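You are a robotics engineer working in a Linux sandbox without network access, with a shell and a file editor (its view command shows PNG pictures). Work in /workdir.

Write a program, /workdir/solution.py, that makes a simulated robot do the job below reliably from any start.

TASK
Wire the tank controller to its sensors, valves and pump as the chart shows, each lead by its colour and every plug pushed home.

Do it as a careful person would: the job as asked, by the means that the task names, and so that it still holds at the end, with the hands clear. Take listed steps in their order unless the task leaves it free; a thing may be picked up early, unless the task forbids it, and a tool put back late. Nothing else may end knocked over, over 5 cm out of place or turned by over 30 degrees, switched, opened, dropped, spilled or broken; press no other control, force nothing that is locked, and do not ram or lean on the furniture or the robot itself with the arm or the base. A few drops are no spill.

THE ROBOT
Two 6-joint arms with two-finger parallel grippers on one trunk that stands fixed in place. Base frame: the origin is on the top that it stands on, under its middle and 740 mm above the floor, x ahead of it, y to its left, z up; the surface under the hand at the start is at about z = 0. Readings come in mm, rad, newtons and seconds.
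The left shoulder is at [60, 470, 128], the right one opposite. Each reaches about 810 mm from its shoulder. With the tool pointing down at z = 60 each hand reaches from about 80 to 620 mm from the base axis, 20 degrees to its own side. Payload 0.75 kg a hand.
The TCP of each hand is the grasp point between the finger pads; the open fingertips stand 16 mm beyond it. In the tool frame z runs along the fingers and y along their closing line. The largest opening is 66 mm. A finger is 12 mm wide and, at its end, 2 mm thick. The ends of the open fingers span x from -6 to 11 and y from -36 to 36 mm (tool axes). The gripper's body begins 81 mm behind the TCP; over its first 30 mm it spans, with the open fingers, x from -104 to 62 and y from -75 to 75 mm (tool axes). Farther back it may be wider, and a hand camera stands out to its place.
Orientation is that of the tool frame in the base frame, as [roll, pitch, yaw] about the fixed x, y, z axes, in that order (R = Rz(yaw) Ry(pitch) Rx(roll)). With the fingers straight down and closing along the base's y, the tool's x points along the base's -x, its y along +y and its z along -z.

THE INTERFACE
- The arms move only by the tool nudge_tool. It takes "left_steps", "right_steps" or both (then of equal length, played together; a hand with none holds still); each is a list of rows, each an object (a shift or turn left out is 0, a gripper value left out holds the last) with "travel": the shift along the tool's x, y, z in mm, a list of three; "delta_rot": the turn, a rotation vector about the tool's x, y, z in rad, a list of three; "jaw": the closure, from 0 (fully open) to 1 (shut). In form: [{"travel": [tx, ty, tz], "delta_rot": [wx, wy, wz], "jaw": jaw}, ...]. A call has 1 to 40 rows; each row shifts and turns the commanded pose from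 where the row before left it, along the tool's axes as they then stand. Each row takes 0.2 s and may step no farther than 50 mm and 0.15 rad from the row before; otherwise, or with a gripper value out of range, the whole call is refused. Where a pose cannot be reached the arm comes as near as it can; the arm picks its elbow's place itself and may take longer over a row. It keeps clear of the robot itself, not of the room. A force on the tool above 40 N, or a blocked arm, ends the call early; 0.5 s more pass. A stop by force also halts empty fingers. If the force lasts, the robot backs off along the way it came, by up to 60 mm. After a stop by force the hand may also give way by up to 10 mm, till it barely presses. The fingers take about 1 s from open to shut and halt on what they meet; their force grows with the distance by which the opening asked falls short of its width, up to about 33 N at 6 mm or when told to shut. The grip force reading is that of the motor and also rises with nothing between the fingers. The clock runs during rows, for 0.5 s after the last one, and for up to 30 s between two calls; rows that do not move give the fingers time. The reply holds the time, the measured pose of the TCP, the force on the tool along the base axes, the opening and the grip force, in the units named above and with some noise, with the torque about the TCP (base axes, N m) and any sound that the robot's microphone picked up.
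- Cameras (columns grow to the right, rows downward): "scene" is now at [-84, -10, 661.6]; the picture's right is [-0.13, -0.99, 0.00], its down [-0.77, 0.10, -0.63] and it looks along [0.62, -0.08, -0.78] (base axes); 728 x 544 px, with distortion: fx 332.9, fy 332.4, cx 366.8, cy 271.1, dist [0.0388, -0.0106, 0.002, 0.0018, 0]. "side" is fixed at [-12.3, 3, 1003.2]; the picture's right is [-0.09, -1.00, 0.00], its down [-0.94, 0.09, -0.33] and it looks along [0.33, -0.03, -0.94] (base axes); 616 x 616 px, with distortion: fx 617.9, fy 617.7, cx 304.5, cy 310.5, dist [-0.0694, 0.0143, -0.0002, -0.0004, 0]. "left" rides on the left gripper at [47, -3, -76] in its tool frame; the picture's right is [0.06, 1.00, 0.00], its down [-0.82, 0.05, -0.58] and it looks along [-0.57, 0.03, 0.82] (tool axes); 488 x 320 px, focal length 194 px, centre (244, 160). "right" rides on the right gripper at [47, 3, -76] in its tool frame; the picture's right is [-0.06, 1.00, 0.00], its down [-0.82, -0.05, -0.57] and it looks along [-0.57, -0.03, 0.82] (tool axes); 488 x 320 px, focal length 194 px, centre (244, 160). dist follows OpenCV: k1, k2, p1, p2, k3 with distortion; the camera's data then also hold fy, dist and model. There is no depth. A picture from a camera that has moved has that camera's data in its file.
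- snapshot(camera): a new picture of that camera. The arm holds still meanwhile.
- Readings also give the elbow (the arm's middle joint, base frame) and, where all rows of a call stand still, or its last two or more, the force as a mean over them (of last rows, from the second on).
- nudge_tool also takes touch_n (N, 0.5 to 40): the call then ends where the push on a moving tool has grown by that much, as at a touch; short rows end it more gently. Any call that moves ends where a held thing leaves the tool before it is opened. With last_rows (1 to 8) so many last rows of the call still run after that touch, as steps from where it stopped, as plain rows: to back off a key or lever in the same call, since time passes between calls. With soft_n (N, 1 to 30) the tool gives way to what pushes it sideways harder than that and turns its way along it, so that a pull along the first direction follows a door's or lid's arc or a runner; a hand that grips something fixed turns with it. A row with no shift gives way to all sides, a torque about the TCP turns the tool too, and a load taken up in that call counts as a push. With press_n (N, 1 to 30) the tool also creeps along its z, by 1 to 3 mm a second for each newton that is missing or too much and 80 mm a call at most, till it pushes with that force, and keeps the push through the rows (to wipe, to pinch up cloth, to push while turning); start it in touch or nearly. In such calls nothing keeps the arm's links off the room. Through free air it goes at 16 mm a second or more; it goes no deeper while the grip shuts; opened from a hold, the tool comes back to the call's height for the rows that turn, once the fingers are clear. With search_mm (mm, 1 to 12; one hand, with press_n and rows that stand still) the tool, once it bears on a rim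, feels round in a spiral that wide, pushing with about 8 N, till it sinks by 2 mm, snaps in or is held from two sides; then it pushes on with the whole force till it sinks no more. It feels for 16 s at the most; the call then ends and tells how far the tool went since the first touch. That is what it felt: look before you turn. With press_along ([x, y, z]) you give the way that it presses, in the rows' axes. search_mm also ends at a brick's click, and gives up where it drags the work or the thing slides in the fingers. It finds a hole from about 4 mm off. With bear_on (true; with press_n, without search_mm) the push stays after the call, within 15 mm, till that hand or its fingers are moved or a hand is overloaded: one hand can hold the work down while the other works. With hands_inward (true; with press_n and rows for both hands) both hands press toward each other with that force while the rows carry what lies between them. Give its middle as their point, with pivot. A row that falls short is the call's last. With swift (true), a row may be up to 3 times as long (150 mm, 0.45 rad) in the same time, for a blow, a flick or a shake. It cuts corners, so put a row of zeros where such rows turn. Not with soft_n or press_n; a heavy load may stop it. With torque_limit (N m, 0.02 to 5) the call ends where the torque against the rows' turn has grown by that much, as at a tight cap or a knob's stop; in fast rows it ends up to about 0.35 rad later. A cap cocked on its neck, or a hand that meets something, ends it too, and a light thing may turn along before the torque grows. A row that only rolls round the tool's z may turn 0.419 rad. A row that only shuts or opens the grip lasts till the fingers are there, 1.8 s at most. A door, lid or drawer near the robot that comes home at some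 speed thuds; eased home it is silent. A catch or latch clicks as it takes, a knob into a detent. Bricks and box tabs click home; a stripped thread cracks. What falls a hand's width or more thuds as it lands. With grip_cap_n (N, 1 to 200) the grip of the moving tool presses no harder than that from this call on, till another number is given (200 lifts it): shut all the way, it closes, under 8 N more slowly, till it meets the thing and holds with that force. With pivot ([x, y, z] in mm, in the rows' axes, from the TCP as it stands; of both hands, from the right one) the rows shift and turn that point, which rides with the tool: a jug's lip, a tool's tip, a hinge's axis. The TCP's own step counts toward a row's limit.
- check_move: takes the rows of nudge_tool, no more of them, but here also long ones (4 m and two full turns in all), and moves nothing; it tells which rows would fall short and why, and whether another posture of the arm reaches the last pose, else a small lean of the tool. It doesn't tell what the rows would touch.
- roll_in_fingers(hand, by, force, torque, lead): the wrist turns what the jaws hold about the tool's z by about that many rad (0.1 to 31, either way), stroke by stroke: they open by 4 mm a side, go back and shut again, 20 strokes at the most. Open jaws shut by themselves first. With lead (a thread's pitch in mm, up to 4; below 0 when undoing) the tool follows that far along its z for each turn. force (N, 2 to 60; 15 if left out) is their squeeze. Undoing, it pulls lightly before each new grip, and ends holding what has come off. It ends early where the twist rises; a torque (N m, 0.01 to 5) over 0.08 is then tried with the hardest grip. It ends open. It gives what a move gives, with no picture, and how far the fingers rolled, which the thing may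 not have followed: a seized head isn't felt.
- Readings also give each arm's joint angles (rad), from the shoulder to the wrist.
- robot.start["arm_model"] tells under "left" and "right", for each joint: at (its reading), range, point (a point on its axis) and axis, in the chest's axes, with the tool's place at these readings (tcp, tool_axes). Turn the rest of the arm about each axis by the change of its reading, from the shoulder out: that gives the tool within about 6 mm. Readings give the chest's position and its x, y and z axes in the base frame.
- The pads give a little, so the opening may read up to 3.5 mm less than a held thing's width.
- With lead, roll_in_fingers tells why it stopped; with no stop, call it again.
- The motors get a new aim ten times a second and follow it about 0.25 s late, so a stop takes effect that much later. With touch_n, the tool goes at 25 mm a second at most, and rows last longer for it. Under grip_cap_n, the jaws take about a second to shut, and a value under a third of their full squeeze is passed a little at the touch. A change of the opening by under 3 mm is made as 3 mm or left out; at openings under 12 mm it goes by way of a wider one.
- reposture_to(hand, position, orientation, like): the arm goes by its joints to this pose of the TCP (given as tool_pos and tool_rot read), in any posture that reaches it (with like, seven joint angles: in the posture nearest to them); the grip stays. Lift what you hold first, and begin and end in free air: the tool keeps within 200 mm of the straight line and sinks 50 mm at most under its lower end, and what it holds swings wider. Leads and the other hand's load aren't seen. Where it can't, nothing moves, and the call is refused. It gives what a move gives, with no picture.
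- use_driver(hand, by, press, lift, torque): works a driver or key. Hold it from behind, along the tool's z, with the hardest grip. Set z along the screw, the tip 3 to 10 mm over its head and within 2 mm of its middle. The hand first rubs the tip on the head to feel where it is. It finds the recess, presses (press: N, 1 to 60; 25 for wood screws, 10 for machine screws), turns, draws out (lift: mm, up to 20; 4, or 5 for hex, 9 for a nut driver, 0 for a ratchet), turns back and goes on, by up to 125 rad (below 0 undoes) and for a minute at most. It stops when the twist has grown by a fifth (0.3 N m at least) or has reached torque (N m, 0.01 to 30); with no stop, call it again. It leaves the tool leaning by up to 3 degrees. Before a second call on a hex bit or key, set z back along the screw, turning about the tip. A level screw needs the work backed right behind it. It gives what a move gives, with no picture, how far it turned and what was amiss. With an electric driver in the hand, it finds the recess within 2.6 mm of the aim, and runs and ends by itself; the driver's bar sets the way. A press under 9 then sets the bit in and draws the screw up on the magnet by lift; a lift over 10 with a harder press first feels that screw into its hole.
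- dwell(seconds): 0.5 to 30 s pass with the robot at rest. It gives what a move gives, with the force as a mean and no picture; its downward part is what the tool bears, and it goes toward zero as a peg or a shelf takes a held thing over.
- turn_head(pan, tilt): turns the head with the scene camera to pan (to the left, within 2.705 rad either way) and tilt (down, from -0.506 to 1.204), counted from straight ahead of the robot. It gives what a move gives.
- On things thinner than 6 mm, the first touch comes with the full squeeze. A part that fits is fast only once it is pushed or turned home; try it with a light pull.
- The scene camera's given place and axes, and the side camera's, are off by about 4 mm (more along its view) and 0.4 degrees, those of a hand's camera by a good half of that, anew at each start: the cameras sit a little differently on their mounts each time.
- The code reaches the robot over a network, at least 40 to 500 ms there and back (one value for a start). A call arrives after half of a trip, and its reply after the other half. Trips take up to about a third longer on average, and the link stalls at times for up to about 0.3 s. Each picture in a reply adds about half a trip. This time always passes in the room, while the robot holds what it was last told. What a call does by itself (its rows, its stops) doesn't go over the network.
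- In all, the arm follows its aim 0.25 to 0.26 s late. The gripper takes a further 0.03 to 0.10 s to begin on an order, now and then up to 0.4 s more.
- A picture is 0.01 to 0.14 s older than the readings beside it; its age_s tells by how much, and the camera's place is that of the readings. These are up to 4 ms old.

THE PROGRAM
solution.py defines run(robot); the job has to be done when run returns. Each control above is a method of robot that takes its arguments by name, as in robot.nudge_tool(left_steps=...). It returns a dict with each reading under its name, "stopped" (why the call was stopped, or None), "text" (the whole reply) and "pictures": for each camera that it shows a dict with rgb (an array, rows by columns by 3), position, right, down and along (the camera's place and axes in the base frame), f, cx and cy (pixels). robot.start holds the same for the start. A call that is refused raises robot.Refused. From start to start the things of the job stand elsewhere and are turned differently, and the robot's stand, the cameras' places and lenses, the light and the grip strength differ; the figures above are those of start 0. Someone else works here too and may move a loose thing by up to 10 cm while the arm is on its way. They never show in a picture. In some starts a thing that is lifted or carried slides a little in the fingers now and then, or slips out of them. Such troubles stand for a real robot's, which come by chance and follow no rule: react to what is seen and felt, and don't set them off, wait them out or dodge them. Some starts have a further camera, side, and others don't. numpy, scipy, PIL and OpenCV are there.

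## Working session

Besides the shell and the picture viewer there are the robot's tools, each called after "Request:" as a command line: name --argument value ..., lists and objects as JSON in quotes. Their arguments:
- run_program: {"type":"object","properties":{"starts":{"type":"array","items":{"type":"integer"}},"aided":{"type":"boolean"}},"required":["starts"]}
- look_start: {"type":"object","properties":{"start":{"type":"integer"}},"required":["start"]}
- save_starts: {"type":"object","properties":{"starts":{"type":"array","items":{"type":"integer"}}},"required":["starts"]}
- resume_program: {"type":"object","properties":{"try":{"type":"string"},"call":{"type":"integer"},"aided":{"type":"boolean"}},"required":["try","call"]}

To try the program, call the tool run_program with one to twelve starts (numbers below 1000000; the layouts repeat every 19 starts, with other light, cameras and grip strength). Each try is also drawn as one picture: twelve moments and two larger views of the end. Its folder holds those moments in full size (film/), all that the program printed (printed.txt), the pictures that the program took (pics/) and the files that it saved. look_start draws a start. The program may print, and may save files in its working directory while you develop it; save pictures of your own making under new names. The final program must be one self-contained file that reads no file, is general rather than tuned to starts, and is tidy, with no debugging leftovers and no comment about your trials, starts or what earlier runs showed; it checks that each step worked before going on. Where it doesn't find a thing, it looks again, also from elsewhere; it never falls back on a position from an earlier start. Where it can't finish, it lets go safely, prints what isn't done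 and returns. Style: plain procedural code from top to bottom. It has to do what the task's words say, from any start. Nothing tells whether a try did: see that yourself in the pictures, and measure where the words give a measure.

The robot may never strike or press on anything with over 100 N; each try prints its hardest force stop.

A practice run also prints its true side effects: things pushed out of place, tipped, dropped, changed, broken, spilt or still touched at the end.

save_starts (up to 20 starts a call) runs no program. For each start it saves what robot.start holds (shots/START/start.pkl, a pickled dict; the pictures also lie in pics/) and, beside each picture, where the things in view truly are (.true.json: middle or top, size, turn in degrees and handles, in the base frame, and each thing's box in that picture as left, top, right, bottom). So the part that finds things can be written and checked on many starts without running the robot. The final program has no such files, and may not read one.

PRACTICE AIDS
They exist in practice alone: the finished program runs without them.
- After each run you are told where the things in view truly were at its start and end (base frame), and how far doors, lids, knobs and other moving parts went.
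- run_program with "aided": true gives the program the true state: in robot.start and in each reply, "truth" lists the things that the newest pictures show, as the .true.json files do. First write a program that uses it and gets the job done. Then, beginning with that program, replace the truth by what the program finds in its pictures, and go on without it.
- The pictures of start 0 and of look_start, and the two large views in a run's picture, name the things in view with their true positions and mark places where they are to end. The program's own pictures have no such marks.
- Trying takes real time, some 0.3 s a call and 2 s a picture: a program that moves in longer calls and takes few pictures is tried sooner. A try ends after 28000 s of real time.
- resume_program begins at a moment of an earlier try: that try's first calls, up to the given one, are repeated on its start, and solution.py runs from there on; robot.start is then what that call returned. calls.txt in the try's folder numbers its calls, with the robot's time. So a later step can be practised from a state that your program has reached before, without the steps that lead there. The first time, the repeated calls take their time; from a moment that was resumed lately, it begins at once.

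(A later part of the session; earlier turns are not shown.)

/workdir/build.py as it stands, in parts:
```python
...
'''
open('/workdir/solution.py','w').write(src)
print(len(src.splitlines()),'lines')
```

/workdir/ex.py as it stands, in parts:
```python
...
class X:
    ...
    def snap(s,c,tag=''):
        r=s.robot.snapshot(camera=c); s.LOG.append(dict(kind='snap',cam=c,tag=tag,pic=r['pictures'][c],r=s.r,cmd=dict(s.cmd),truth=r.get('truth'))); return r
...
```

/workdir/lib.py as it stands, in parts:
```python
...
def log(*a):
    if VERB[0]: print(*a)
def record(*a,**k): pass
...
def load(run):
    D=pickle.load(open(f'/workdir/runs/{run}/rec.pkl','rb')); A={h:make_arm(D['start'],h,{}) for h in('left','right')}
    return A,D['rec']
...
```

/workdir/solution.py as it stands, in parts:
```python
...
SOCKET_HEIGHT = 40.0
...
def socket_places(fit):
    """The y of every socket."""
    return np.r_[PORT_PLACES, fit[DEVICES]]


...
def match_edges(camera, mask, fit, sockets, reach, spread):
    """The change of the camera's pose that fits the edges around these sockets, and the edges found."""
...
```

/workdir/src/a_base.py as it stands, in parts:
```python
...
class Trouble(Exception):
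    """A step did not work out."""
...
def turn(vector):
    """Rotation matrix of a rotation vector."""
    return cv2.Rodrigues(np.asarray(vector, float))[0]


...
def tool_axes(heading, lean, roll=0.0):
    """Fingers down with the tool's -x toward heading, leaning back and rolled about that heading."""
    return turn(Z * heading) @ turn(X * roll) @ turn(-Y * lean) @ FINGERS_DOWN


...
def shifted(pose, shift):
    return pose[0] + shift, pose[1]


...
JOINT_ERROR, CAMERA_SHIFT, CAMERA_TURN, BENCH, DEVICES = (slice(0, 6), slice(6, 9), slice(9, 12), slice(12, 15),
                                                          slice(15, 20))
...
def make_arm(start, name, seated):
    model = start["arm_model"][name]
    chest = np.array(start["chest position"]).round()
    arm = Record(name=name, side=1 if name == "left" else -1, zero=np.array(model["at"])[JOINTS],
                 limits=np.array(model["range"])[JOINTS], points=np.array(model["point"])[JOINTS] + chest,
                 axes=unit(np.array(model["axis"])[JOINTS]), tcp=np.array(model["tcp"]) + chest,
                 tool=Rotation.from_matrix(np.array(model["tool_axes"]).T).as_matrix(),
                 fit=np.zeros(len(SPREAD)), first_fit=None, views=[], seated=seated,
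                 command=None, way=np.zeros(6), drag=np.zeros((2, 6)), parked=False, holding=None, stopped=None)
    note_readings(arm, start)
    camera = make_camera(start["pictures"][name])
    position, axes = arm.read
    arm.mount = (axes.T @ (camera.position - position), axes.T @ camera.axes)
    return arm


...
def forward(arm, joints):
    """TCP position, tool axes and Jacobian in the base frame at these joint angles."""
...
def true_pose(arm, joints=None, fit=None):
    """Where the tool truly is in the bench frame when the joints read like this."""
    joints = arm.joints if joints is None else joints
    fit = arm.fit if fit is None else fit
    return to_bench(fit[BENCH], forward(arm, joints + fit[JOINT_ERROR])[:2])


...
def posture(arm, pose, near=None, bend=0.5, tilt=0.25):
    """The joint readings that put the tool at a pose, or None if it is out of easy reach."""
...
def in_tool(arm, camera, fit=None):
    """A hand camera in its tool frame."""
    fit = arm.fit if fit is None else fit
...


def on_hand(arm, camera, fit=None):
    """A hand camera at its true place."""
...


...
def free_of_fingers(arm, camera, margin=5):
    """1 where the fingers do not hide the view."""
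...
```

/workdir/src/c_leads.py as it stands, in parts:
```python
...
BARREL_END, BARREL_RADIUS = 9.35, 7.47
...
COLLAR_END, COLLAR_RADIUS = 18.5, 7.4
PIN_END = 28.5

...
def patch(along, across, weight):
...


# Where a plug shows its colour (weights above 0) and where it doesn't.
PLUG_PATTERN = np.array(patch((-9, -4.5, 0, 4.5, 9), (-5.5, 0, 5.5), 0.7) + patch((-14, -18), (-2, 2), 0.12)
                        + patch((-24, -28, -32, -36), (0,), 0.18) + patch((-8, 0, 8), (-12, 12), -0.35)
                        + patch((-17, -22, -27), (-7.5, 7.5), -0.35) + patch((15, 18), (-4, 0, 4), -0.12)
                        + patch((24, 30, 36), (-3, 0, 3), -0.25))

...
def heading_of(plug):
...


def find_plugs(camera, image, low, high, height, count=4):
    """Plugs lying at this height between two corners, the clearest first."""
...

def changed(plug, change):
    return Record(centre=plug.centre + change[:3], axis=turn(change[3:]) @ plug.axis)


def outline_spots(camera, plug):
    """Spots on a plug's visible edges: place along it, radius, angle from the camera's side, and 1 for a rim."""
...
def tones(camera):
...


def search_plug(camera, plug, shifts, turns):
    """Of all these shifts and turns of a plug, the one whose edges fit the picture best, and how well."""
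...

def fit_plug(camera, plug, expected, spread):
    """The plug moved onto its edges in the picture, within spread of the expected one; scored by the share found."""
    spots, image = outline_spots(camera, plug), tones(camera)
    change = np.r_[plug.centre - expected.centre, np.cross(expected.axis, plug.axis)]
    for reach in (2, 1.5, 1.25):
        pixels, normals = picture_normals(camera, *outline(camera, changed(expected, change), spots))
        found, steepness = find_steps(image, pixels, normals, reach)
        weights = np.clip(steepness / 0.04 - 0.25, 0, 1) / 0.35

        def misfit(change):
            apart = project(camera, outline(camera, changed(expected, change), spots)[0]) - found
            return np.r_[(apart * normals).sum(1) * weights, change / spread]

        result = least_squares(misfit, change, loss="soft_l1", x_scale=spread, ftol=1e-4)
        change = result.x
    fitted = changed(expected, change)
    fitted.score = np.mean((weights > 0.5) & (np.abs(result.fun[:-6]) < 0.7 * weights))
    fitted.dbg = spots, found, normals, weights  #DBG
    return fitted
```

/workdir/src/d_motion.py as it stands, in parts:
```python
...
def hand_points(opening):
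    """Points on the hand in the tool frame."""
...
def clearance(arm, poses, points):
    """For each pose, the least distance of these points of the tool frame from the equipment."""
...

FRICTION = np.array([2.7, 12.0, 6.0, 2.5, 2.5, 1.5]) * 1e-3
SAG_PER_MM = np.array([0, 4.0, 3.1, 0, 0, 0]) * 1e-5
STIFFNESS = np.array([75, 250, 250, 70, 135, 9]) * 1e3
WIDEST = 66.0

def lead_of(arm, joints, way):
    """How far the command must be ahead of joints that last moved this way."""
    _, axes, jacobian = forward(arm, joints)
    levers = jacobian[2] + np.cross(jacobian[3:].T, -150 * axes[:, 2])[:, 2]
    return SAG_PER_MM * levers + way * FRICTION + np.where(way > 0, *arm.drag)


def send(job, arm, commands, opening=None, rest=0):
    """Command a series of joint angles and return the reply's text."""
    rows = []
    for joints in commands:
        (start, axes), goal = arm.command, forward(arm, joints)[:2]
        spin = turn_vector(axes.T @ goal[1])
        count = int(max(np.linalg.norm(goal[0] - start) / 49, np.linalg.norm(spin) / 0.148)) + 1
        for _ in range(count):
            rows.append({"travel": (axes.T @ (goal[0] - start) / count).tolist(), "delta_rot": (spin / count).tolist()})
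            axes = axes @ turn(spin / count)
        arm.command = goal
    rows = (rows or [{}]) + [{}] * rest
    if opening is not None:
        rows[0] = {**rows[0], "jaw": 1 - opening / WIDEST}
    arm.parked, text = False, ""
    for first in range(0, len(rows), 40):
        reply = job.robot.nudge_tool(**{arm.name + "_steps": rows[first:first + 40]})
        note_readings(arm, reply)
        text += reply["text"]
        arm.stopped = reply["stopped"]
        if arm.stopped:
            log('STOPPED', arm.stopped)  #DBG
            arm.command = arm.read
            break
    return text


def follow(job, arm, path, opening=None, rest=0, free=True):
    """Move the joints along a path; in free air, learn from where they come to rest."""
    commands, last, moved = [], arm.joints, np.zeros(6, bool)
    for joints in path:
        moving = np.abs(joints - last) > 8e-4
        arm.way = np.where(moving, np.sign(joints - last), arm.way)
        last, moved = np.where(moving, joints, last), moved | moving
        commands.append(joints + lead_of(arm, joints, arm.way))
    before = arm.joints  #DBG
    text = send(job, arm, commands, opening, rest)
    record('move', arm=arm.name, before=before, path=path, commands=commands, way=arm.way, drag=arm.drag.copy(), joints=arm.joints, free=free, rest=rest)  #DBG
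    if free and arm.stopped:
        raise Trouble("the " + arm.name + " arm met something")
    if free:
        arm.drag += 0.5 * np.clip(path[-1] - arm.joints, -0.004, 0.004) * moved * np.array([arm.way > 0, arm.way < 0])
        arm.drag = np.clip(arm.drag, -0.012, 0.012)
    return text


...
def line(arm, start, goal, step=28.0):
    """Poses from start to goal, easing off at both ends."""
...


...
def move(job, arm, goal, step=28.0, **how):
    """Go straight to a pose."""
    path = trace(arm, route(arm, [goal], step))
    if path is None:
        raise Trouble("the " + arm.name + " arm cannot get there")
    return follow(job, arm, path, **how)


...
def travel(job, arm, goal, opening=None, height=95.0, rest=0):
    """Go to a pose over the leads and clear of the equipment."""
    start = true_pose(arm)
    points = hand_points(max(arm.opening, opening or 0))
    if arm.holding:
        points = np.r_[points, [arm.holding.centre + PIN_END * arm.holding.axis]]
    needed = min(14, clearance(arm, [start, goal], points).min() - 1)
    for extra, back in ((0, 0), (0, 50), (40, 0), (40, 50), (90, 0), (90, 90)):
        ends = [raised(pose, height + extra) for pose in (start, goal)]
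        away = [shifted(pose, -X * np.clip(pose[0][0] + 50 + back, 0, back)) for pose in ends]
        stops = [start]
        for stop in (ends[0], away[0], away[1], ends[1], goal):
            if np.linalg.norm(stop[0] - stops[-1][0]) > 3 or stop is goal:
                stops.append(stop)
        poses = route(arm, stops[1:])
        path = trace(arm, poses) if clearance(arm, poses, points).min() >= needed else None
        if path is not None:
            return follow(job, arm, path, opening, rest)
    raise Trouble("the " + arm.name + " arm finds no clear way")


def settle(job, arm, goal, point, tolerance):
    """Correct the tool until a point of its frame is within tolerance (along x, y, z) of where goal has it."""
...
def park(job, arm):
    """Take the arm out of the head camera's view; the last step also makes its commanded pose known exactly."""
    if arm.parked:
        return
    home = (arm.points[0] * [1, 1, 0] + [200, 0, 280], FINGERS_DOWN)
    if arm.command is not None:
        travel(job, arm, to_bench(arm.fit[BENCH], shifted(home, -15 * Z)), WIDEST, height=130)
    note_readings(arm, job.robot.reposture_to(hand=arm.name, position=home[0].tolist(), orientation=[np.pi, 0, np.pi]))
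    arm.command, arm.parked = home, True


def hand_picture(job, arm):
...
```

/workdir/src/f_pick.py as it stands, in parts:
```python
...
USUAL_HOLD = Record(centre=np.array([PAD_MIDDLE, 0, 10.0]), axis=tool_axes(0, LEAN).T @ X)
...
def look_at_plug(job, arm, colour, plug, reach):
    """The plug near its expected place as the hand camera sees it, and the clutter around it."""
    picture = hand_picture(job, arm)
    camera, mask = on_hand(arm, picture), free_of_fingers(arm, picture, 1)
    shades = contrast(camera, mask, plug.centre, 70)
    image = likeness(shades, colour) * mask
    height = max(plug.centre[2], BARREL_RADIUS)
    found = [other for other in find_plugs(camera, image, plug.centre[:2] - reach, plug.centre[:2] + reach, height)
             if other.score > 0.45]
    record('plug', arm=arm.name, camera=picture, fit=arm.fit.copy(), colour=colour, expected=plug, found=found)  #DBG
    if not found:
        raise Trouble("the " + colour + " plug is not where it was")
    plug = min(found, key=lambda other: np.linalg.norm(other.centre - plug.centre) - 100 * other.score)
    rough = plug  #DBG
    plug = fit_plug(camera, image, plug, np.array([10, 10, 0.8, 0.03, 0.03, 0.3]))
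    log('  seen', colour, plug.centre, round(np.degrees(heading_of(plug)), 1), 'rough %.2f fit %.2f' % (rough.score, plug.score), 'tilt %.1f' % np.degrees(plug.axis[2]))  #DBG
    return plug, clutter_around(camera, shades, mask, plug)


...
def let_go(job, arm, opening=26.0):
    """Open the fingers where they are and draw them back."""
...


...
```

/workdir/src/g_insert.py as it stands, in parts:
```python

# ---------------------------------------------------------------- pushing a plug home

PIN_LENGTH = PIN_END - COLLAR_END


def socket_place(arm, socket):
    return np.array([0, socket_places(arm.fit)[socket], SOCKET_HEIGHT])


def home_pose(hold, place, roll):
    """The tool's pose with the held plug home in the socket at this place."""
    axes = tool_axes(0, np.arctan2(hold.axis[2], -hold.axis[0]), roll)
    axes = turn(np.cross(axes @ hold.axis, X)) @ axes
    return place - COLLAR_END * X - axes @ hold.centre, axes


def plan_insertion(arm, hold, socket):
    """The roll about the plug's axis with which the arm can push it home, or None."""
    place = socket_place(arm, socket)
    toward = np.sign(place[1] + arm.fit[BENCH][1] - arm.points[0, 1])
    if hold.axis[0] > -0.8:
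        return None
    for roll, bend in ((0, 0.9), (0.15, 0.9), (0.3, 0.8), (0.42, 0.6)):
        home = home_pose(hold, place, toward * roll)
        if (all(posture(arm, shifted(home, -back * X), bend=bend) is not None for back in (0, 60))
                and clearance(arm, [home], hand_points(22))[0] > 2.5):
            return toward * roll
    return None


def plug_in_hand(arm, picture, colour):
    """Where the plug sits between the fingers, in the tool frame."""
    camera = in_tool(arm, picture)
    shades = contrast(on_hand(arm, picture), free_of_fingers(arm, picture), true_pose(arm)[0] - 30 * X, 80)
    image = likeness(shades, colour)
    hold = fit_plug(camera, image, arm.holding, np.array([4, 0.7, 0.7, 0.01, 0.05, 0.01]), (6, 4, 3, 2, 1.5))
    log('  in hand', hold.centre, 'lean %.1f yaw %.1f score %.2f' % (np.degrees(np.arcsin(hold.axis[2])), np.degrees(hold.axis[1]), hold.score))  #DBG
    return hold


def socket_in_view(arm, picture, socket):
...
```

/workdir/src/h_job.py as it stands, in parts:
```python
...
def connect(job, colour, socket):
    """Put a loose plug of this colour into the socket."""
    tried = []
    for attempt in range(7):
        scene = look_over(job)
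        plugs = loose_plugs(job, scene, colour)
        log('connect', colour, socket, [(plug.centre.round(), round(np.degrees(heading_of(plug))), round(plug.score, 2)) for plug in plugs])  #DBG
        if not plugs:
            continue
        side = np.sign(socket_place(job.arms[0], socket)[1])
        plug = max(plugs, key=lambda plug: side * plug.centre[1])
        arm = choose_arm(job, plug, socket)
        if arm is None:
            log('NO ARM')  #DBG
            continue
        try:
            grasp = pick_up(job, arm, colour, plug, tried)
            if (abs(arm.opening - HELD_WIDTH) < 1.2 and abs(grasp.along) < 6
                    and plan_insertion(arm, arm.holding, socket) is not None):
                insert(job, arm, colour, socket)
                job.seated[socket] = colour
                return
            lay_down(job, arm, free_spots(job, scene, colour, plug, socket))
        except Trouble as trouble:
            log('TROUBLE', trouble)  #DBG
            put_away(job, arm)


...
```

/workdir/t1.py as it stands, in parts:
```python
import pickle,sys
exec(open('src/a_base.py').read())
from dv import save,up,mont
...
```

```bash
cd /workdir; python3 - <<'E'
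import re
def sub(f,a,b):
    s=open(f).read(); assert s.count(a)==1,(f,a,s.count(a)); open(f,'w').write(s.replace(a,b))
f='src/d_motion.py'
sub(f,'''FRICTION = np.array([2.7, 12.0, 6.0, 2.5, 2.5, 1.5]) * 1e-3
SAG_PER_MM = np.array([0, 4.0, 3.1, 0, 0, 0]) * 1e-5
''','''FRICTION, FRICTION_PER_SAG = 2.6e-3, 0.56
SAG_PER_MM = np.array([0, 4.0, 2.9, 14, 7, 0]) * 1e-5
''')
sub(f,'''def lead_of(arm, joints, way):
    """How far the command must be ahead of joints that last moved this way."""
    _, axes, jacobian = forward(arm, joints)
    levers = jacobian[2] + np.cross(jacobian[3:].T, -150 * axes[:, 2])[:, 2]
    return SAG_PER_MM * levers + way * FRICTION + np.where(way > 0, *arm.drag)
''','''def sag_of(arm, joints):
    _, axes, jacobian = forward(arm, joints)
    return SAG_PER_MM * (jacobian[2] + np.cross(jacobian[3:].T, -150 * axes[:, 2])[:, 2])


def lead_of(arm, joints, way):
    """How far the command must be ahead of joints that last moved this way."""
    sag = sag_of(arm, joints)
    return sag + way * (FRICTION + FRICTION_PER_SAG * np.abs(sag)) + np.where(way > 0, *arm.drag)
''')
sub(f,'''    """Command a series of joint angles and return the reply's text."""''','''    """Command a series of joint angles, and listen for a plug's snap."""''')
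sub(f,'''    arm.parked, text = False, ""
''','''    arm.parked = False
''')
sub(f,'''        text += reply["text"]
        arm.stopped = reply["stopped"]
''','''        arm.snapped |= any(line.startswith("heard") and "snap" in line for line in reply["text"].splitlines())
        arm.stopped = reply["stopped"]
''')
sub(f,'''            arm.command = arm.read
            break
    return text
''','''            arm.command = forward(arm, arm.joints + sag_of(arm, arm.joints))[:2]
            break
''')
sub(f,'''    text = send(job, arm, commands, opening, rest)''','''    send(job, arm, commands, opening, rest)''')
sub(f,'''        arm.drag = np.clip(arm.drag, -0.012, 0.012)
    return text
''','''        arm.drag = np.clip(arm.drag, -0.015, 0.015)
''')
sub(f,'''    return follow(job, arm, path, **how)''','''    follow(job, arm, path, **how)''')
sub(f,'''            return follow(job, arm, path, opening, rest)
''','''            follow(job, arm, path, opening, rest)
            return
''')
sub(f,'''    arm.command, arm.parked = home, True
''','''    arm.command, arm.parked = home, True
    arm.drag = np.clip(arm.drag, -0.004, 0.004)
''')
sub('src/a_base.py','''parked=False, holding=None, stopped=None)''','''parked=False, holding=None, stopped=None,
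                 snapped=False)''')
sub('src/c_leads.py','PIN_END = 28.5','PIN_END = 27.2')
f='src/f_pick.py'
sub(f,'''    plug = fit_plug(camera, image, plug, np.array([10, 10, 0.8, 0.03, 0.03, 0.3]))
    log('  seen', colour, plug.centre, round(np.degrees(heading_of(plug)), 1), 'rough %.2f fit %.2f' % (rough.score, plug.score), 'tilt %.1f' % np.degrees(plug.axis[2]))  #DBG
''','''    sharp = search_plug(camera, plug, np.mgrid[-5:5.1:0.5, -5:5.1:0.5, 0:1].reshape(3, -1).T,
                        np.radians(np.arange(-12, 13, 2))[:, None] * Z)
    sharp = fit_plug(camera, sharp, np.array([3, 3, 0.7, 0.02, 0.02, 0.2]))
    if sharp.score > 0.6:
        sight = camera.position - sharp.centre
        plug = changed(sharp, np.r_[sight / sight[2] * max(BARREL_RADIUS - sharp.centre[2], 0), 0, 0, 0])
    log('  seen', colour, plug.centre, round(np.degrees(heading_of(plug)), 1), 'rough %.2f fit %.2f' % (rough.score, sharp.score), 'tilt %.1f' % np.degrees(plug.axis[2]), plug.centre - rough.centre)  #DBG
''')
sub(f,'''    height = max(plug.centre[2], BARREL_RADIUS)
    found = [other for other in find_plugs(camera, image, plug.centre[:2] - reach, plug.centre[:2] + reach, height)
             if other.score > 0.45]
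''','''    found = find_plugs(camera, image, plug.centre[:2] - reach, plug.centre[:2] + reach, plug.centre[2])
    found = [other for other in found if other.score > 0.45]
''')
f='src/c_leads.py'
sub(f,'''def fit_plug(camera, plug, expected, spread):
    """The plug moved onto its edges in the picture, within spread of the expected one; scored by the share found."""
    spots, image = outline_spots(camera, plug), tones(camera)
    change = np.r_[plug.centre - expected.centre, np.cross(expected.axis, plug.axis)]
''','''def fit_plug(camera, plug, spread):
    """The plug moved onto its edges in the picture by about spread at most; scored by the share of them found."""
    spots, image, change = outline_spots(camera, plug), tones(camera), np.zeros(6)
''')
s=open(f).read().replace('changed(expected, change)','changed(plug, change)'); open(f,'w').write(s)

open('src/g_insert.py','w').write('''

# ---------------------------------------------------------------- pushing a plug home

HOME_DEPTH = 7.3


def socket_place(arm, socket):
    return np.array([0, socket_places(arm.fit)[socket], SOCKET_HEIGHT])


def pin_end(plug):
    return plug.centre + PIN_END * plug.axis


def pin_pose(hold, place, roll, depth):
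    """The tool's pose with the held plug square to the socket at this place, and its pin so far past the face."""
    axes = tool_axes(0, np.arctan2(hold.axis[2], -hold.axis[0]), roll)
    axes = turn(np.cross(axes @ hold.axis, X)) @ axes
    return place + depth * X - axes @ pin_end(hold), axes


def plan_insertion(arm, hold, socket):
    """The roll about the plug's axis with which the arm can push it home, or None."""
    place = socket_place(arm, socket)
    toward = np.sign(place[1] + arm.fit[BENCH][1] - arm.points[0, 1])
    if hold.axis[0] > -0.8:
        return None
    for roll, bend in ((0, 0.9), (0.15, 0.9), (0.3, 0.8), (0.42, 0.6)):
        home = pin_pose(hold, place, toward * roll, HOME_DEPTH)
        if (all(posture(arm, shifted(home, -back * X), bend=bend) is not None for back in (0, 60))
                and clearance(arm, [home], hand_points(22))[0] > 2.5):
            return toward * roll
    return None


def plug_in_hand(arm, picture):
    """Where the plug sits between the fingers, in the tool frame, or None if that isn't clear."""
    camera = in_tool(arm, picture)
    for around, along, up, pitch in ((arm.holding, 3, 2, 6), (USUAL_HOLD, 12, 6, 26)):
        shifts = np.mgrid[-along:along + 0.1:0.5, -0.7:0.8:0.7, -up:up + 0.1:1].reshape(3, -1).T
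        hold = search_plug(camera, around, shifts, np.radians(np.arange(-pitch, pitch + 1, 2))[:, None] * Y)
        s = hold.score  #DBG
        hold = fit_plug(camera, hold, np.array([4, 1, 4, 0.01, 0.1, 0.01]))
        log('  in hand', hold.centre, 'lean %.1f yaw %.1f score %.2f %.2f' % (np.degrees(np.arcsin(hold.axis[2])), np.degrees(hold.axis[1]), s, hold.score), 'tip', pin_end(hold))  #DBG
        if hold.score > 0.7:
            return hold
    return None


def socket_in_view(arm, picture, socket):
    """Where the arm has to aim for the socket, going by a picture taken just in front of it."""
    camera = on_hand(arm, picture)
    match = match_edges(camera, free_of_fingers(arm, picture, 2), arm.fit, [socket], 6, np.array([1.2] * 3 + [0.004] * 3))
    place = socket_place(arm, socket)
    seen = camera.position + turn(-match.change[3:]) @ (place - camera.position - match.change[:3])
    log('  socket', (seen - place).round(1), len(match.pixels), round(match.share, 2))  #DBG
    return seen if match.share > 0.6 and len(match.pixels) > 15 else place


def pin_offset(arm, place):
    """Where the pin's end is from the socket's mouth."""
    position, axes = true_pose(arm)
    return position + axes @ pin_end(arm.holding) - place


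def press(job, arm, start, end, forces):
    """Push along x with these forces in turn, while the joints go from start to end.

    The joints are soft, so each is commanded ahead by its share of the load over its stiffness.
    """
    give = forward(arm, start)[2][:3].T @ (turn(Z * arm.fit[BENCH][2]) @ X) / STIFFNESS
    lead = lead_of(arm, start, arm.way)
    send(job, arm, [start + min(force / 20, 1) * (end - start) + lead + force * give for force in forces])


def relax(job, arm):
    """Take the load off the tool where it stands."""
    send(job, arm, [arm.joints + lead_of(arm, arm.joints, 0 * arm.way)])


def push_home(job, arm, place, roll):
    """From just before the socket, enter it and push ever harder until the plug snaps in."""
    def rep(tag):  #DBG
        log('   ', tag, pin_offset(arm, place), 'F', arm.force, 'w', arm.opening, 'SNAP' * arm.snapped)  #DBG
    move(job, arm, pin_pose(arm.holding, place, roll, 1.5), step=2.5, free=False)
    start, end = arm.joints, posture(arm, pin_pose(arm.holding, place, roll, HOME_DEPTH), arm.joints, bend=0.1)
    rep('entry')  #DBG
    press(job, arm, start, end, [4, 8, 10])
    rep('10N')  #DBG
    for force in (18, 24, 29, 34):
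        if arm.snapped or not 1.5 < pin_offset(arm, place)[0] < HOME_DEPTH + 3:
            break
        press(job, arm, start, end, [0.6 * force, 0.8 * force, force, force, force, 0.6 * force, 8])
        rep('push %d' % force)  #DBG
    relax(job, arm)
    rep('relaxed')  #DBG


def insert(job, arm, colour, socket):
    """Carry the held plug to the socket, push it home and let go."""
    place, roll = socket_place(arm, socket), plan_insertion(arm, arm.holding, socket)
    travel(job, arm, shifted(pin_pose(arm.holding, place, roll, -58), 15 * Z), height=75)
    arm.snapped = False
    for attempt in range(5):
        move(job, arm, pin_pose(arm.holding, place, roll, -24 - 6 * (attempt % 2)), step=12)
        if arm.opening < 4:
            raise Trouble("the " + colour + " plug slipped out")
        picture = hand_picture(job, arm)
        record('hold', arm=arm.name, camera=picture, fit=arm.fit.copy(), colour=colour, socket=socket, holding=arm.holding)  #DBG
        hold = plug_in_hand(arm, picture)
        if hold is None and attempt == 0:
            continue
        arm.holding, place = hold or arm.holding, socket_in_view(arm, picture, socket)
        roll = plan_insertion(arm, arm.holding, socket)
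        if roll is None:
            raise Trouble("the " + colour + " plug has shifted in the fingers")
        move(job, arm, pin_pose(arm.holding, place, roll, -9), step=6)
        before = pin_pose(arm.holding, place, roll, -3.5)
        move(job, arm, before, step=3)
        settle(job, arm, before, pin_end(arm.holding), [2, 0.7, 0.7])
        record('before', arm=arm.name, camera=hand_picture(job, arm), fit=arm.fit.copy(), colour=colour, socket=socket, holding=arm.holding, place=place)  #DBG
        push_home(job, arm, place, roll)
        record('home' if arm.snapped else 'miss', arm=arm.name, camera=hand_picture(job, arm), fit=arm.fit.copy(), colour=colour, socket=socket, holding=arm.holding, place=place)  #DBG
        if arm.snapped:
            job.seated[socket] = colour
            let_go(job, arm, 22)
            return
        log('  MISS')  #DBG
    raise Trouble("the " + colour + " plug does not go into its socket")
''')
f='src/h_job.py'
sub(f,'''                job.seated[socket] = colour
''','')
sub(f,'range(7)','range(3)')
sub('src/d_motion.py','''[arm.holding.centre + PIN_END * arm.holding.axis]''','''[pin_end(arm.holding)]''')
f='build.py'
sub(f,'''            x=[l for l in r.get('text','').split('\\\\n') if l and not l.startswith(('left_','right_','chest','head ','time'))]''','''            if ST['t']>CAP: raise TimeoutError('dev cap')
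            x=[l for l in r.get('text','').split('\\\\n') if l and not l.startswith(('left_','right_','chest','head ','time','stop')) and 'joints allow' not in l]''')
sub(f,'''open('/workdir/solution.py','w')''','''    src+='CAP=%s\\n'%(sys.argv[1] if len(sys.argv)>1 else 700)
open('/workdir/solution.py','w')''')
E
python3 build.py 600 && python3 -c "import ast;ast.parse(open('solution.py').read())"; cat > t10.py <<'E'
exec(open('lib.py').read())
np.set_printoptions(precision=1)
K=pickle.load(open('keep15.pkl','rb')); n=0;k=0
class J: pass
for run,a,r in K:
    a.fit=r['fit']
    if r['kind']=='hold' and n<6:
        n+=1; a.holding=r['holding']; t=time.time(); plug_in_hand(a,r['camera']); print(round(time.time()-t,2))
    if r['kind']=='plug':
        k+=1
        if k%9==0:
            hand_picture=lambda j,a_:r['camera']; e=r['expected']; e.centre[2]=7.5
            try: look_at_plug(None,a,r['colour'],e,70 if r['camera'].opening>40 else 25)
            except Trouble as t: print(t)
E
python3 t10.py
```

```text
1338 lines
  in hand [ 5.1 -0.2 10.5] lean 10.2 yaw -0.6 score 0.55 0.91 tip [-21.6  -0.5  15.3]
0.06
  in hand [ 8.2 -0.1 10.9] lean 25.9 yaw -0.9 score 0.38 0.54 tip [-16.2  -0.5  22.8]
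  in hand [ 8.  -0.1  9.7] lean -0.3 yaw -0.2 score 0.63 0.84 tip [-19.2  -0.2   9.6]
0.44
  in hand [ 8.6 -0.  14.2] lean 14.0 yaw 0.3 score 0.41 0.51 tip [-17.8   0.1  20.8]
  in hand [13.3 -0.  18.2] lean 42.5 yaw 1.1 score 0.46 0.53 tip [-6.7  0.5 36.6]
0.42
  in hand [ 8.1 -0.  16.8] lean 20.2 yaw -0.2 score 0.41 0.57 tip [-17.4  -0.1  26.2]
  in hand [12.2 -0.  16. ] lean 40.6 yaw 0.1 score 0.45 0.51 tip [-8.5 -0.  33.6]
0.38
  in hand [ 1.2 -0.2  8.7] lean 15.2 yaw -0.5 score 0.45 0.84 tip [-25.1  -0.4  15.8]
0.04
  in hand [-3.3 -0.4  6.5] lean 31.2 yaw -1.2 score 0.20 0.53 tip [-26.6  -1.   20.6]
  in hand [ 7.8 -0.1  6.9] lean -0.1 yaw -0.4 score 0.64 0.78 tip [-19.4  -0.3   6.8]
0.44
  seen red [-134.4 -326.3    7.5] -93.5 rough 1.00 fit 0.84 tilt 0.2 [ 0.1  3.2 -0. ]
  seen red [-86.8   5.9   9.7] 11.1 rough 1.00 fit 0.65 tilt -1.3 [-5.  -1.   2.2]
  seen red [-101.3 -297.9    7.5] -92.0 rough 0.99 fit 0.82 tilt -0.3 [ 0.2  3.  -0. ]
  seen red [-91.1  -0.3   7.5] -8.7 rough 0.98 fit 0.88 tilt -0.1 [-2.7  0.4 -0. ]
  seen blue [-46.5 297.3   7.5] 57.7 rough 0.97 fit 0.84 tilt 0.1 [ 0.  -0.2 -0. ]
```

```bash
cd /workdir; sed -i 's/np.mgrid\[-5:5.1:0.5, -5:5.1:0.5, 0:1\]/np.mgrid[-6:6.1:0.5, -6:6.1:0.5, 0:1]/' src/f_pick.py; python3 - <<'E'
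def sub(f,a,b):
    s=open(f).read(); assert s.count(a)==1,(f,a,s.count(a)); open(f,'w').write(s.replace(a,b))
sub('/workdir/src/c_leads.py','''PLUG_PATTERN = np.array(patch((-9, -4.5, 0, 4.5, 9), (-5.5, 0, 5.5), 0.7) + patch((-14, -18), (-2, 2), 0.12)
                        + patch((-24, -28, -32, -36), (0,), 0.18) + patch((-8, 0, 8), (-12, 12), -0.35)
                        + patch((-17, -22, -27), (-7.5, 7.5), -0.35) + patch((15, 18), (-4, 0, 4), -0.12)
                        + patch((24, 30, 36), (-3, 0, 3), -0.25))''','''PLUG_PATTERN = np.array(patch((-8, -4, 0, 4, 9), (-5.5, 0, 5.5), 0.7) + patch((-13, -17), (-2, 2), 0.12)
                        + patch((-23, -27, -31, -35), (0,), 0.18) + patch((-7, 1, 9), (-12, 12), -0.35)
                        + patch((-16, -21, -26), (-7.5, 7.5), -0.35) + patch((15, 18), (-4, 0, 4), -0.12)
                        + patch((24, 30, 36), (-3, 0, 3), -0.25))''')
E
python3 build.py 600; python3 t10.py | tail -5; tail -3 solution.py
```

```text
1338 lines
  seen red [-134.4 -326.3    7.5] -93.5 rough 0.99 fit 0.85 tilt 0.2 [ 0.1  2.1 -0. ]
  seen red [-86.8   5.9   9.7] 11.1 rough 1.00 fit 0.65 tilt -1.3 [-4.  -1.   2.2]
  seen red [-101.3 -297.9    7.5] -92.0 rough 0.99 fit 0.82 tilt -0.3 [ 0.2  2.5 -0. ]
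  seen red [-91.1  -0.3   7.5] -8.7 rough 0.99 fit 0.88 tilt -0.1 [-2.7  0.4 -0. ]
  seen blue [-46.5 297.3   7.5] 57.7 rough 0.97 fit 0.84 tilt 0.1 [ 0.  -0.2 -0. ]
    except Exception: log(traceback.format_exc()); print('EXCEPTION',traceback.format_exc()[-300:])
    finally: pickle.dump(dict(rec=REC,start={k:v for k,v in robot.start.items()}),open('rec.pkl','wb'))
CAP=600
```

Request:
run_program --starts '[0,14,16,1]' --aided true

```text
start 0: the program ran to its end; ended at 553 s after 351 calls; force stops 0; side effects: none; picture: runs/016_start0/film.png
truly, at the start (base frame, mm): blue lead middle [187.0, -55.0, 3.0]; blue plug middle [149.0, 188.0, 7.0], turned -178.0 degrees; blue plug middle [226.0, -299.0, 7.0], turned -177.0 degrees; yellow lead middle [309.0, -96.0, 4.0]; yellow plug middle [255.0, 143.0, 7.0], turned -173.0 degrees; yellow plug middle [375.0, -331.0, 7.0], turned -173.0 degrees; green lead middle [283.0, 17.0, 4.0]; green plug middle [278.0, 261.0, 7.0], turned -176.0 degrees; green plug middle [296.0, -226.0, 7.0], turned -174.0 degrees; red lead middle [335.0, -108.0, 3.0]; red plug middle [348.0, 136.0, 7.0], turned 170.0 degrees; red plug middle [333.0, -349.0, 7.0], turned -171.0 degrees; white lead middle [372.0, 38.0, 3.0]; white plug middle [377.0, 284.0, 7.0], turned 169.0 degrees; white plug middle [393.0, -206.0, 7.0], turned -176.0 degrees; wiring chart middle [634.0, -30.0, 187.0], turned -90.0 degrees
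truly, at the end (base frame, mm): blue lead middle [294.0, 160.0, 19.0]; blue plug middle [406.0, 300.0, 40.0], turned 109.0 degrees; blue plug middle [405.0, 26.0, 41.0], turned -46.0 degrees; yellow lead middle [314.0, 25.0, 19.0]; yellow plug middle [406.0, 180.0, 40.0], turned -65.0 degrees; yellow plug middle [406.0, -66.0, 40.0], turned -90.0 degrees; green lead middle [301.0, -76.0, 18.0]; green plug middle [405.0, 72.0, 41.0], turned 111.0 degrees; green plug middle [406.0, -220.0, 40.0], turned 90.0 degrees; red lead middle [301.0, -173.0, 16.0]; red plug middle [404.0, -20.0, 40.0], turned -92.0 degrees; red plug middle [406.0, -320.0, 40.0], turned 167.0 degrees; white lead middle [348.0, -234.0, 32.0]; white plug middle [406.0, -112.0, 40.0], turned -78.0 degrees; white plug middle [405.0, -419.0, 40.0], turned 84.0 degrees

start 14: the program ran to its end; ended at 588 s after 358 calls; force stops 0; side effects: none; picture: runs/016_start14/film.png
truly, at the start (base frame, mm): blue lead middle [236.0, 143.0, 4.0]; blue plug middle [262.0, 386.0, 7.0], turned 173.0 degrees; blue plug middle [216.0, -100.0, 7.0], turned 160.0 degrees; yellow lead middle [222.0, 43.0, 3.0]; yellow plug middle [204.0, 289.0, 7.0], turned 171.0 degrees; yellow plug middle [253.0, -202.0, 7.0], turned -174.0 degrees; green lead middle [307.0, 45.0, 3.0]; green plug middle [311.0, 292.0, 7.0], turned 174.0 degrees; green plug middle [304.0, -201.0, 7.0], turned 171.0 degrees; red lead middle [326.0, -26.0, 3.0]; red plug middle [335.0, 221.0, 7.0], turned 166.0 degrees; red plug middle [318.0, -273.0, 7.0], turned 172.0 degrees; white lead middle [374.0, -39.0, 3.0]; white plug middle [389.0, 208.0, 7.0], turned 171.0 degrees; white plug middle [358.0, -285.0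, 7.0], turned 168.0 degrees; wiring chart middle [635.0, 20.0, 187.0], turned -90.0 degrees
truly, at the end (base frame, mm): blue lead middle [293.0, 212.0, 18.0]; blue plug middle [405.0, 350.0, 40.0], turned 19.0 degrees; blue plug middle [406.0, 76.0, 40.0], turned -91.0 degrees; yellow lead middle [351.0, 60.0, 35.0]; yellow plug middle [405.0, 230.0, 40.0], turned 78.0 degrees; yellow plug middle [406.0, -16.0, 40.0], turned -89.0 degrees; green lead middle [299.0, -21.0, 16.0]; green plug middle [405.0, 122.0, 40.0], turned -91.0 degrees; green plug middle [406.0, -170.0, 40.0], turned 149.0 degrees; red lead middle [299.0, -121.0, 16.0]; red plug middle [406.0, 30.0, 40.0], turned -84.0 degrees; red plug middle [405.0, -270.0, 39.0], turned 123.0 degrees; white lead middle [301.0, -217.0, 18.0]; white plug middle [405.0, -62.0, 39.0], turned -85.0 degrees; white plug middle [406.0, -370.0, 40.0], turned -92.0 degrees; rail stops carton middle [590.0, -636.0, 23.0], turned -87.0 degrees

start 16: the program ran to its end; ended at 600 s after 495 calls; force stops 0; side effects: tc blue lead b is still touched; picture: runs/016_start16/film.png
truly, at the start (base frame, mm): blue lead middle [148.0, 28.0, 3.0]; blue plug middle [153.0, 275.0, 7.0], turned 172.0 degrees; blue plug middle [142.0, -219.0, 7.0], turned 172.0 degrees; yellow lead middle [236.0, -32.0, 4.0]; yellow plug middle [331.0, 190.0, 7.0], turned -36.0 degrees; yellow plug middle [218.0, -272.0, 7.0], turned -175.0 degrees; green lead middle [209.0, 88.0, 3.0]; green plug middle [233.0, 334.0, 7.0], turned 173.0 degrees; green plug middle [185.0, -157.0, 7.0], turned 169.0 degrees; red lead middle [274.0, -3.0, 3.0]; red plug middle [271.0, 244.0, 7.0], turned 158.0 degrees; red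 plug middle [285.0, -250.0, 7.0], turned 169.0 degrees; white lead middle [293.0, 99.0, 3.0]; white plug middle [285.0, 346.0, 7.0], turned 172.0 degrees; white plug middle [297.0, -148.0, 7.0], turned 165.0 degrees; wiring chart middle [582.0, 61.0, 187.0], turned -91.0 degrees
truly, at the end (base frame, mm): blue lead middle [238.0, 262.0, 17.0]; blue plug middle [355.0, 400.0, 40.0], turned 85.0 degrees; blue plug middle [344.0, 127.0, 39.0], turned 67.0 degrees; yellow lead middle [315.0, 100.0, 35.0]; yellow plug middle [353.0, 279.0, 40.0], turned -85.0 degrees; yellow plug middle [356.0, 34.0, 40.0], turned -91.0 degrees; green lead middle [248.0, 24.0, 18.0]; green plug middle [356.0, 172.0, 40.0], turned 80.0 degrees; green plug middle [356.0, -120.0, 40.0], turned -99.0 degrees; red lead middle [250.0, -71.0, 16.0]; red plug middle [356.0, 80.0, 40.0], turned -88.0 degrees; red plug middle [355.0, -220.0, 40.0], turned 120.0 degrees; white lead middle [255.0, -157.0, 19.0]; white plug middle [356.0, -12.0, 40.0], turned -90.0 degrees; white plug middle [356.0, -320.0, 40.0], turned 149.0 degrees; wiring chart middle [582.0, 61.0, 187.0], turned -91.0 degrees
EXCEPTION ^^^^^^^^^^^^^^
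  File "solution.py", line 657, in send
    reply = job.robot.nudge_tool(**{arm.name + "_steps": rows[first:first + 40]})
  File "solution.py", line 1328, in call
    if ST['t']>CAP: raise TimeoutError('dev cap')
                    ^^^^^^^^^^^^^^^^^^^^^^^^^^^^^
TimeoutError: dev cap

start 1: the program ran to its end; ended at 600 s after 354 calls; force stops 0; side effects: none; picture: runs/016_start1/film.png
truly, at the start (base frame, mm): blue lead middle [211.0, -119.0, 3.0]; blue plug middle [194.0, 127.0, 7.0], turned 177.0 degrees; blue plug middle [227.0, -366.0, 7.0], turned 177.0 degrees; yellow lead middle [269.0, -231.0, 3.0]; yellow plug middle [269.0, 16.0, 7.0], turned 173.0 degrees; yellow plug middle [268.0, -478.0, 7.0], turned 173.0 degrees; green lead middle [382.0, 33.0, 3.0]; green plug middle [383.0, 280.0, 7.0], turned 174.0 degrees; green plug middle [381.0, -214.0, 7.0], turned 172.0 degrees; red lead middle [293.0, -51.0, 3.0]; red plug middle [277.0, 195.0, 7.0], turned 172.0 degrees; red plug middle [308.0, -297.0, 7.0], turned 178.0 degrees; white lead middle [349.0, -69.0, 3.0]; white plug middle [331.0, 177.0, 7.0], turned 179.0 degrees; white plug middle [367.0, -315.0, 7.0], turned 176.0 degrees; wiring chart middle [635.0, -90.0, 187.0], turned -90.0 degrees
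truly, at the end (base frame, mm): blue lead middle [294.0, 110.0, 18.0]; blue plug middle [406.0, 250.0, 40.0], turned -110.0 degrees; blue plug middle [406.0, -24.0, 39.0], turned -95.0 degrees; yellow lead middle [290.0, 3.0, 18.0]; yellow plug middle [406.0, 130.0, 40.0], turned -78.0 degrees; yellow plug middle [406.0, -116.0, 40.0], turned -95.0 degrees; green lead middle [297.0, -125.0, 18.0]; green plug middle [406.0, 22.0, 40.0], turned -89.0 degrees; green plug middle [405.0, -270.0, 40.0], turned 87.0 degrees; red lead middle [299.0, -224.0, 17.0]; red plug middle [406.0, -70.0, 40.0], turned -90.0 degrees; red plug middle [405.0, -370.0, 39.0], turned -125.0 degrees; white lead middle [302.0, -320.0, 16.0]; white plug middle [405.0, -162.0, 39.0], turned -77.0 degrees; white plug middle [405.0, -470.0, 39.0], turned 94.0 degrees; tie mounts carton middle [590.0, 583.0, 15.0], turned -86.0 degrees
EXCEPTION ^^^^^^^^^^^^^^
  File "solution.py", line 657, in send
    reply = job.robot.nudge_tool(**{arm.name + "_steps": rows[first:first + 40]})
  File "solution.py", line 1328, in call
    if ST['t']>CAP: raise TimeoutError('dev cap')
                    ^^^^^^^^^^^^^^^^^^^^^^^^^^^^^
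TimeoutError: dev cap
```

```bash
cd /workdir; cat > summ.py <<'E'
import sys,re,glob
for d in sorted(glob.glob('/workdir/runs/%s_start*'%sys.argv[1])):
    if len(sys.argv)>2 and d.split('start')[-1] not in sys.argv[2:]: continue
    print('==',d.split('/')[-1]); cur=''
    for l in open(d+'/log.txt'):
        w=l.split()
        if len(w)<2: continue
        if w[1]=='connect':
            if cur: print(cur)
            cur='%4d %s %s:'%(float(w[0]),w[2][:3],w[3]); ns=0
        elif not cur:
            if w[1] in('TROUBLE','STOPPED','Traceback'): print(l.rstrip()[:150])
        elif w[1]=='holding': cur+=' w%s'%w[2]; ns=0
        elif w[1]=='settle': ns+=1
        elif w[1]=='in' : 
            m=re.search(r'lean (\S+) .*score (\S+) (\S+)',l); cur+=' h%d/%s'%(float(m[1]),m[3][1:])
        elif w[1] in('entry','10N','push'):
            m=re.search(r'\[(.*?)\]',l); v=[float(x) for x in m[1].split()]
            if w[1]=='entry': cur+=' s%d e(%.1f,%.1f)'%(ns,v[1],v[2]); ns=0
            else: cur+=' %s>%.1f'%(w[2] if w[1]=='push' else '10',v[0])
            if 'SNAP' in l: cur+='*'
        elif w[1] in('MISS','NO'): cur+=' '+w[1]
        elif w[1]=='lay': cur+=' LAY'
        elif w[1]=='TROUBLE': cur+=' TROUBLE('+' '.join(w[2:])+')'
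        elif w[1]=='STOPPED': cur+=' STOP'+('b' if 'blocked' in l else 'f')
        elif w[1]=='TEXT' and 'snap' not in l: cur+=' '+' '.join(w[2:])[:60]
        elif w[1]=='Traceback': cur+=' TRACE'
        elif w[1].isupper(): cur+=' '+' '.join(w[1:])[:50]
    print(cur, '| end', w[0])
E
python3 summ.py 016 | cut -c1-330
```

```text
== 016_start0
  67 whi 9: w13.6 h14/.90 s1 e(-0.3,-0.6) 10>3.3 18>6.9 TEXT ['heard: snap'] 24>8.6*
 110 whi 4: w13.6 h9/.93 s7 e(1.9,-0.5) 10>-1.8 MISS h9/.91 s2 e(-0.1,0.3) 10>3.0 TEXT ['heard: snap'] 18>7.4*
 169 yel 6: w13.6 h14/.91 s1 e(-0.1,0.1) 10>3.0 18>4.8 TEXT ['heard: snap'] 24>9.2*
 215 yel 3: w13.6 h14/.97 s7 e(1.3,-0.5) 10>-0.1 MISS h14/.96 s1 e(-0.2,-1.1) 10>1.5 18>3.4 TEXT ['heard: snap'] 24>7.7*
 276 red 8: w13.6 h14/.81 s1 e(0.1,-0.2) 10>4.6 TEXT ['heard: snap'] 18>9.3*
 318 red 2: w13.6 h14/.88 s5 e(-0.1,0.4) 10>2.1 TEXT ['heard: snap'] 18>6.5*
 365 gre 7: w13.6 h14/.91 s2 e(-0.2,0.1) 10>4.4 TEXT ['heard: snap'] 18>8.8*
 409 gre 0: w13.6 h14/.85 s7 e(0.3,1.5) 10>3.5 TEXT ['heard: snap'] 18>8.2*
 457 blu 5: w13.6 h14/.79 s3 e(0.2,-0.2) 10>2.7 18>6.8 TEXT ['heard: snap'] 24>9.5*
 502 blu 1: w13.6 h14/.90 s7 e(0.4,2.0) 10>3.9 TEXT ['heard: snap'] 18>8.3* | end 552.2
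== 016_start1
  72 gre 7: w13.5 h14/.84 s2 e(-0.1,-1.5) 10>3.4 18>6.3 TEXT ['heard: snap'] 24>8.9*
 123 gre 0: w13.5 h10/.85 s1 e(0.1,0.1) 10>3.4 18>5.0 TEXT ['heard: snap'] STOPb 24>9.0*
 170 whi 9: w13.5 h10/.79 s1 e(-0.2,-0.6) 10>1.9 18>3.8 TEXT ['heard: snap'] 24>8.3*
 219 whi 4: w13.5 h14/.94 s1 e(0.5,-0.0) 10>2.6 TEXT ['heard: snap'] 18>7.1*
 264 red 8: w13.5 h14/.90 s2 e(0.6,-1.2) 10>3.6 TEXT ['heard: snap'] 18>8.5*
 308 red 2: w13.5 h13/.91 s7 e(0.1,0.2) 10>6.3 TEXT ['heard: snap'] 18>9.2*
 361 yel 6: w13.5 h14/.90 s5 e(0.7,-0.3) 10>4.2 TEXT ['heard: snap'] 18>8.9*
 409 yel 3: w13.5 h13/.90 s7 e(0.6,-1.9) 10>0.3 MISS h13/.94 s7 e(-0.5,-1.4) 10>2.7 18>4.5 24>5.3 TEXT ['heard: snap'] 29>9.8*
 486 blu 5: w13.5 h13/.81 s2 e(0.0,-0.1) 10>2.8 18>4.9 TEXT ['heard: snap'] 24>9.0*Traceback (most recent call last):
  File "/workdir/summ.py", line 29, in <module>
    print(cur, '| end', w[0])
                        ~^^^
IndexError: list index out of range
```

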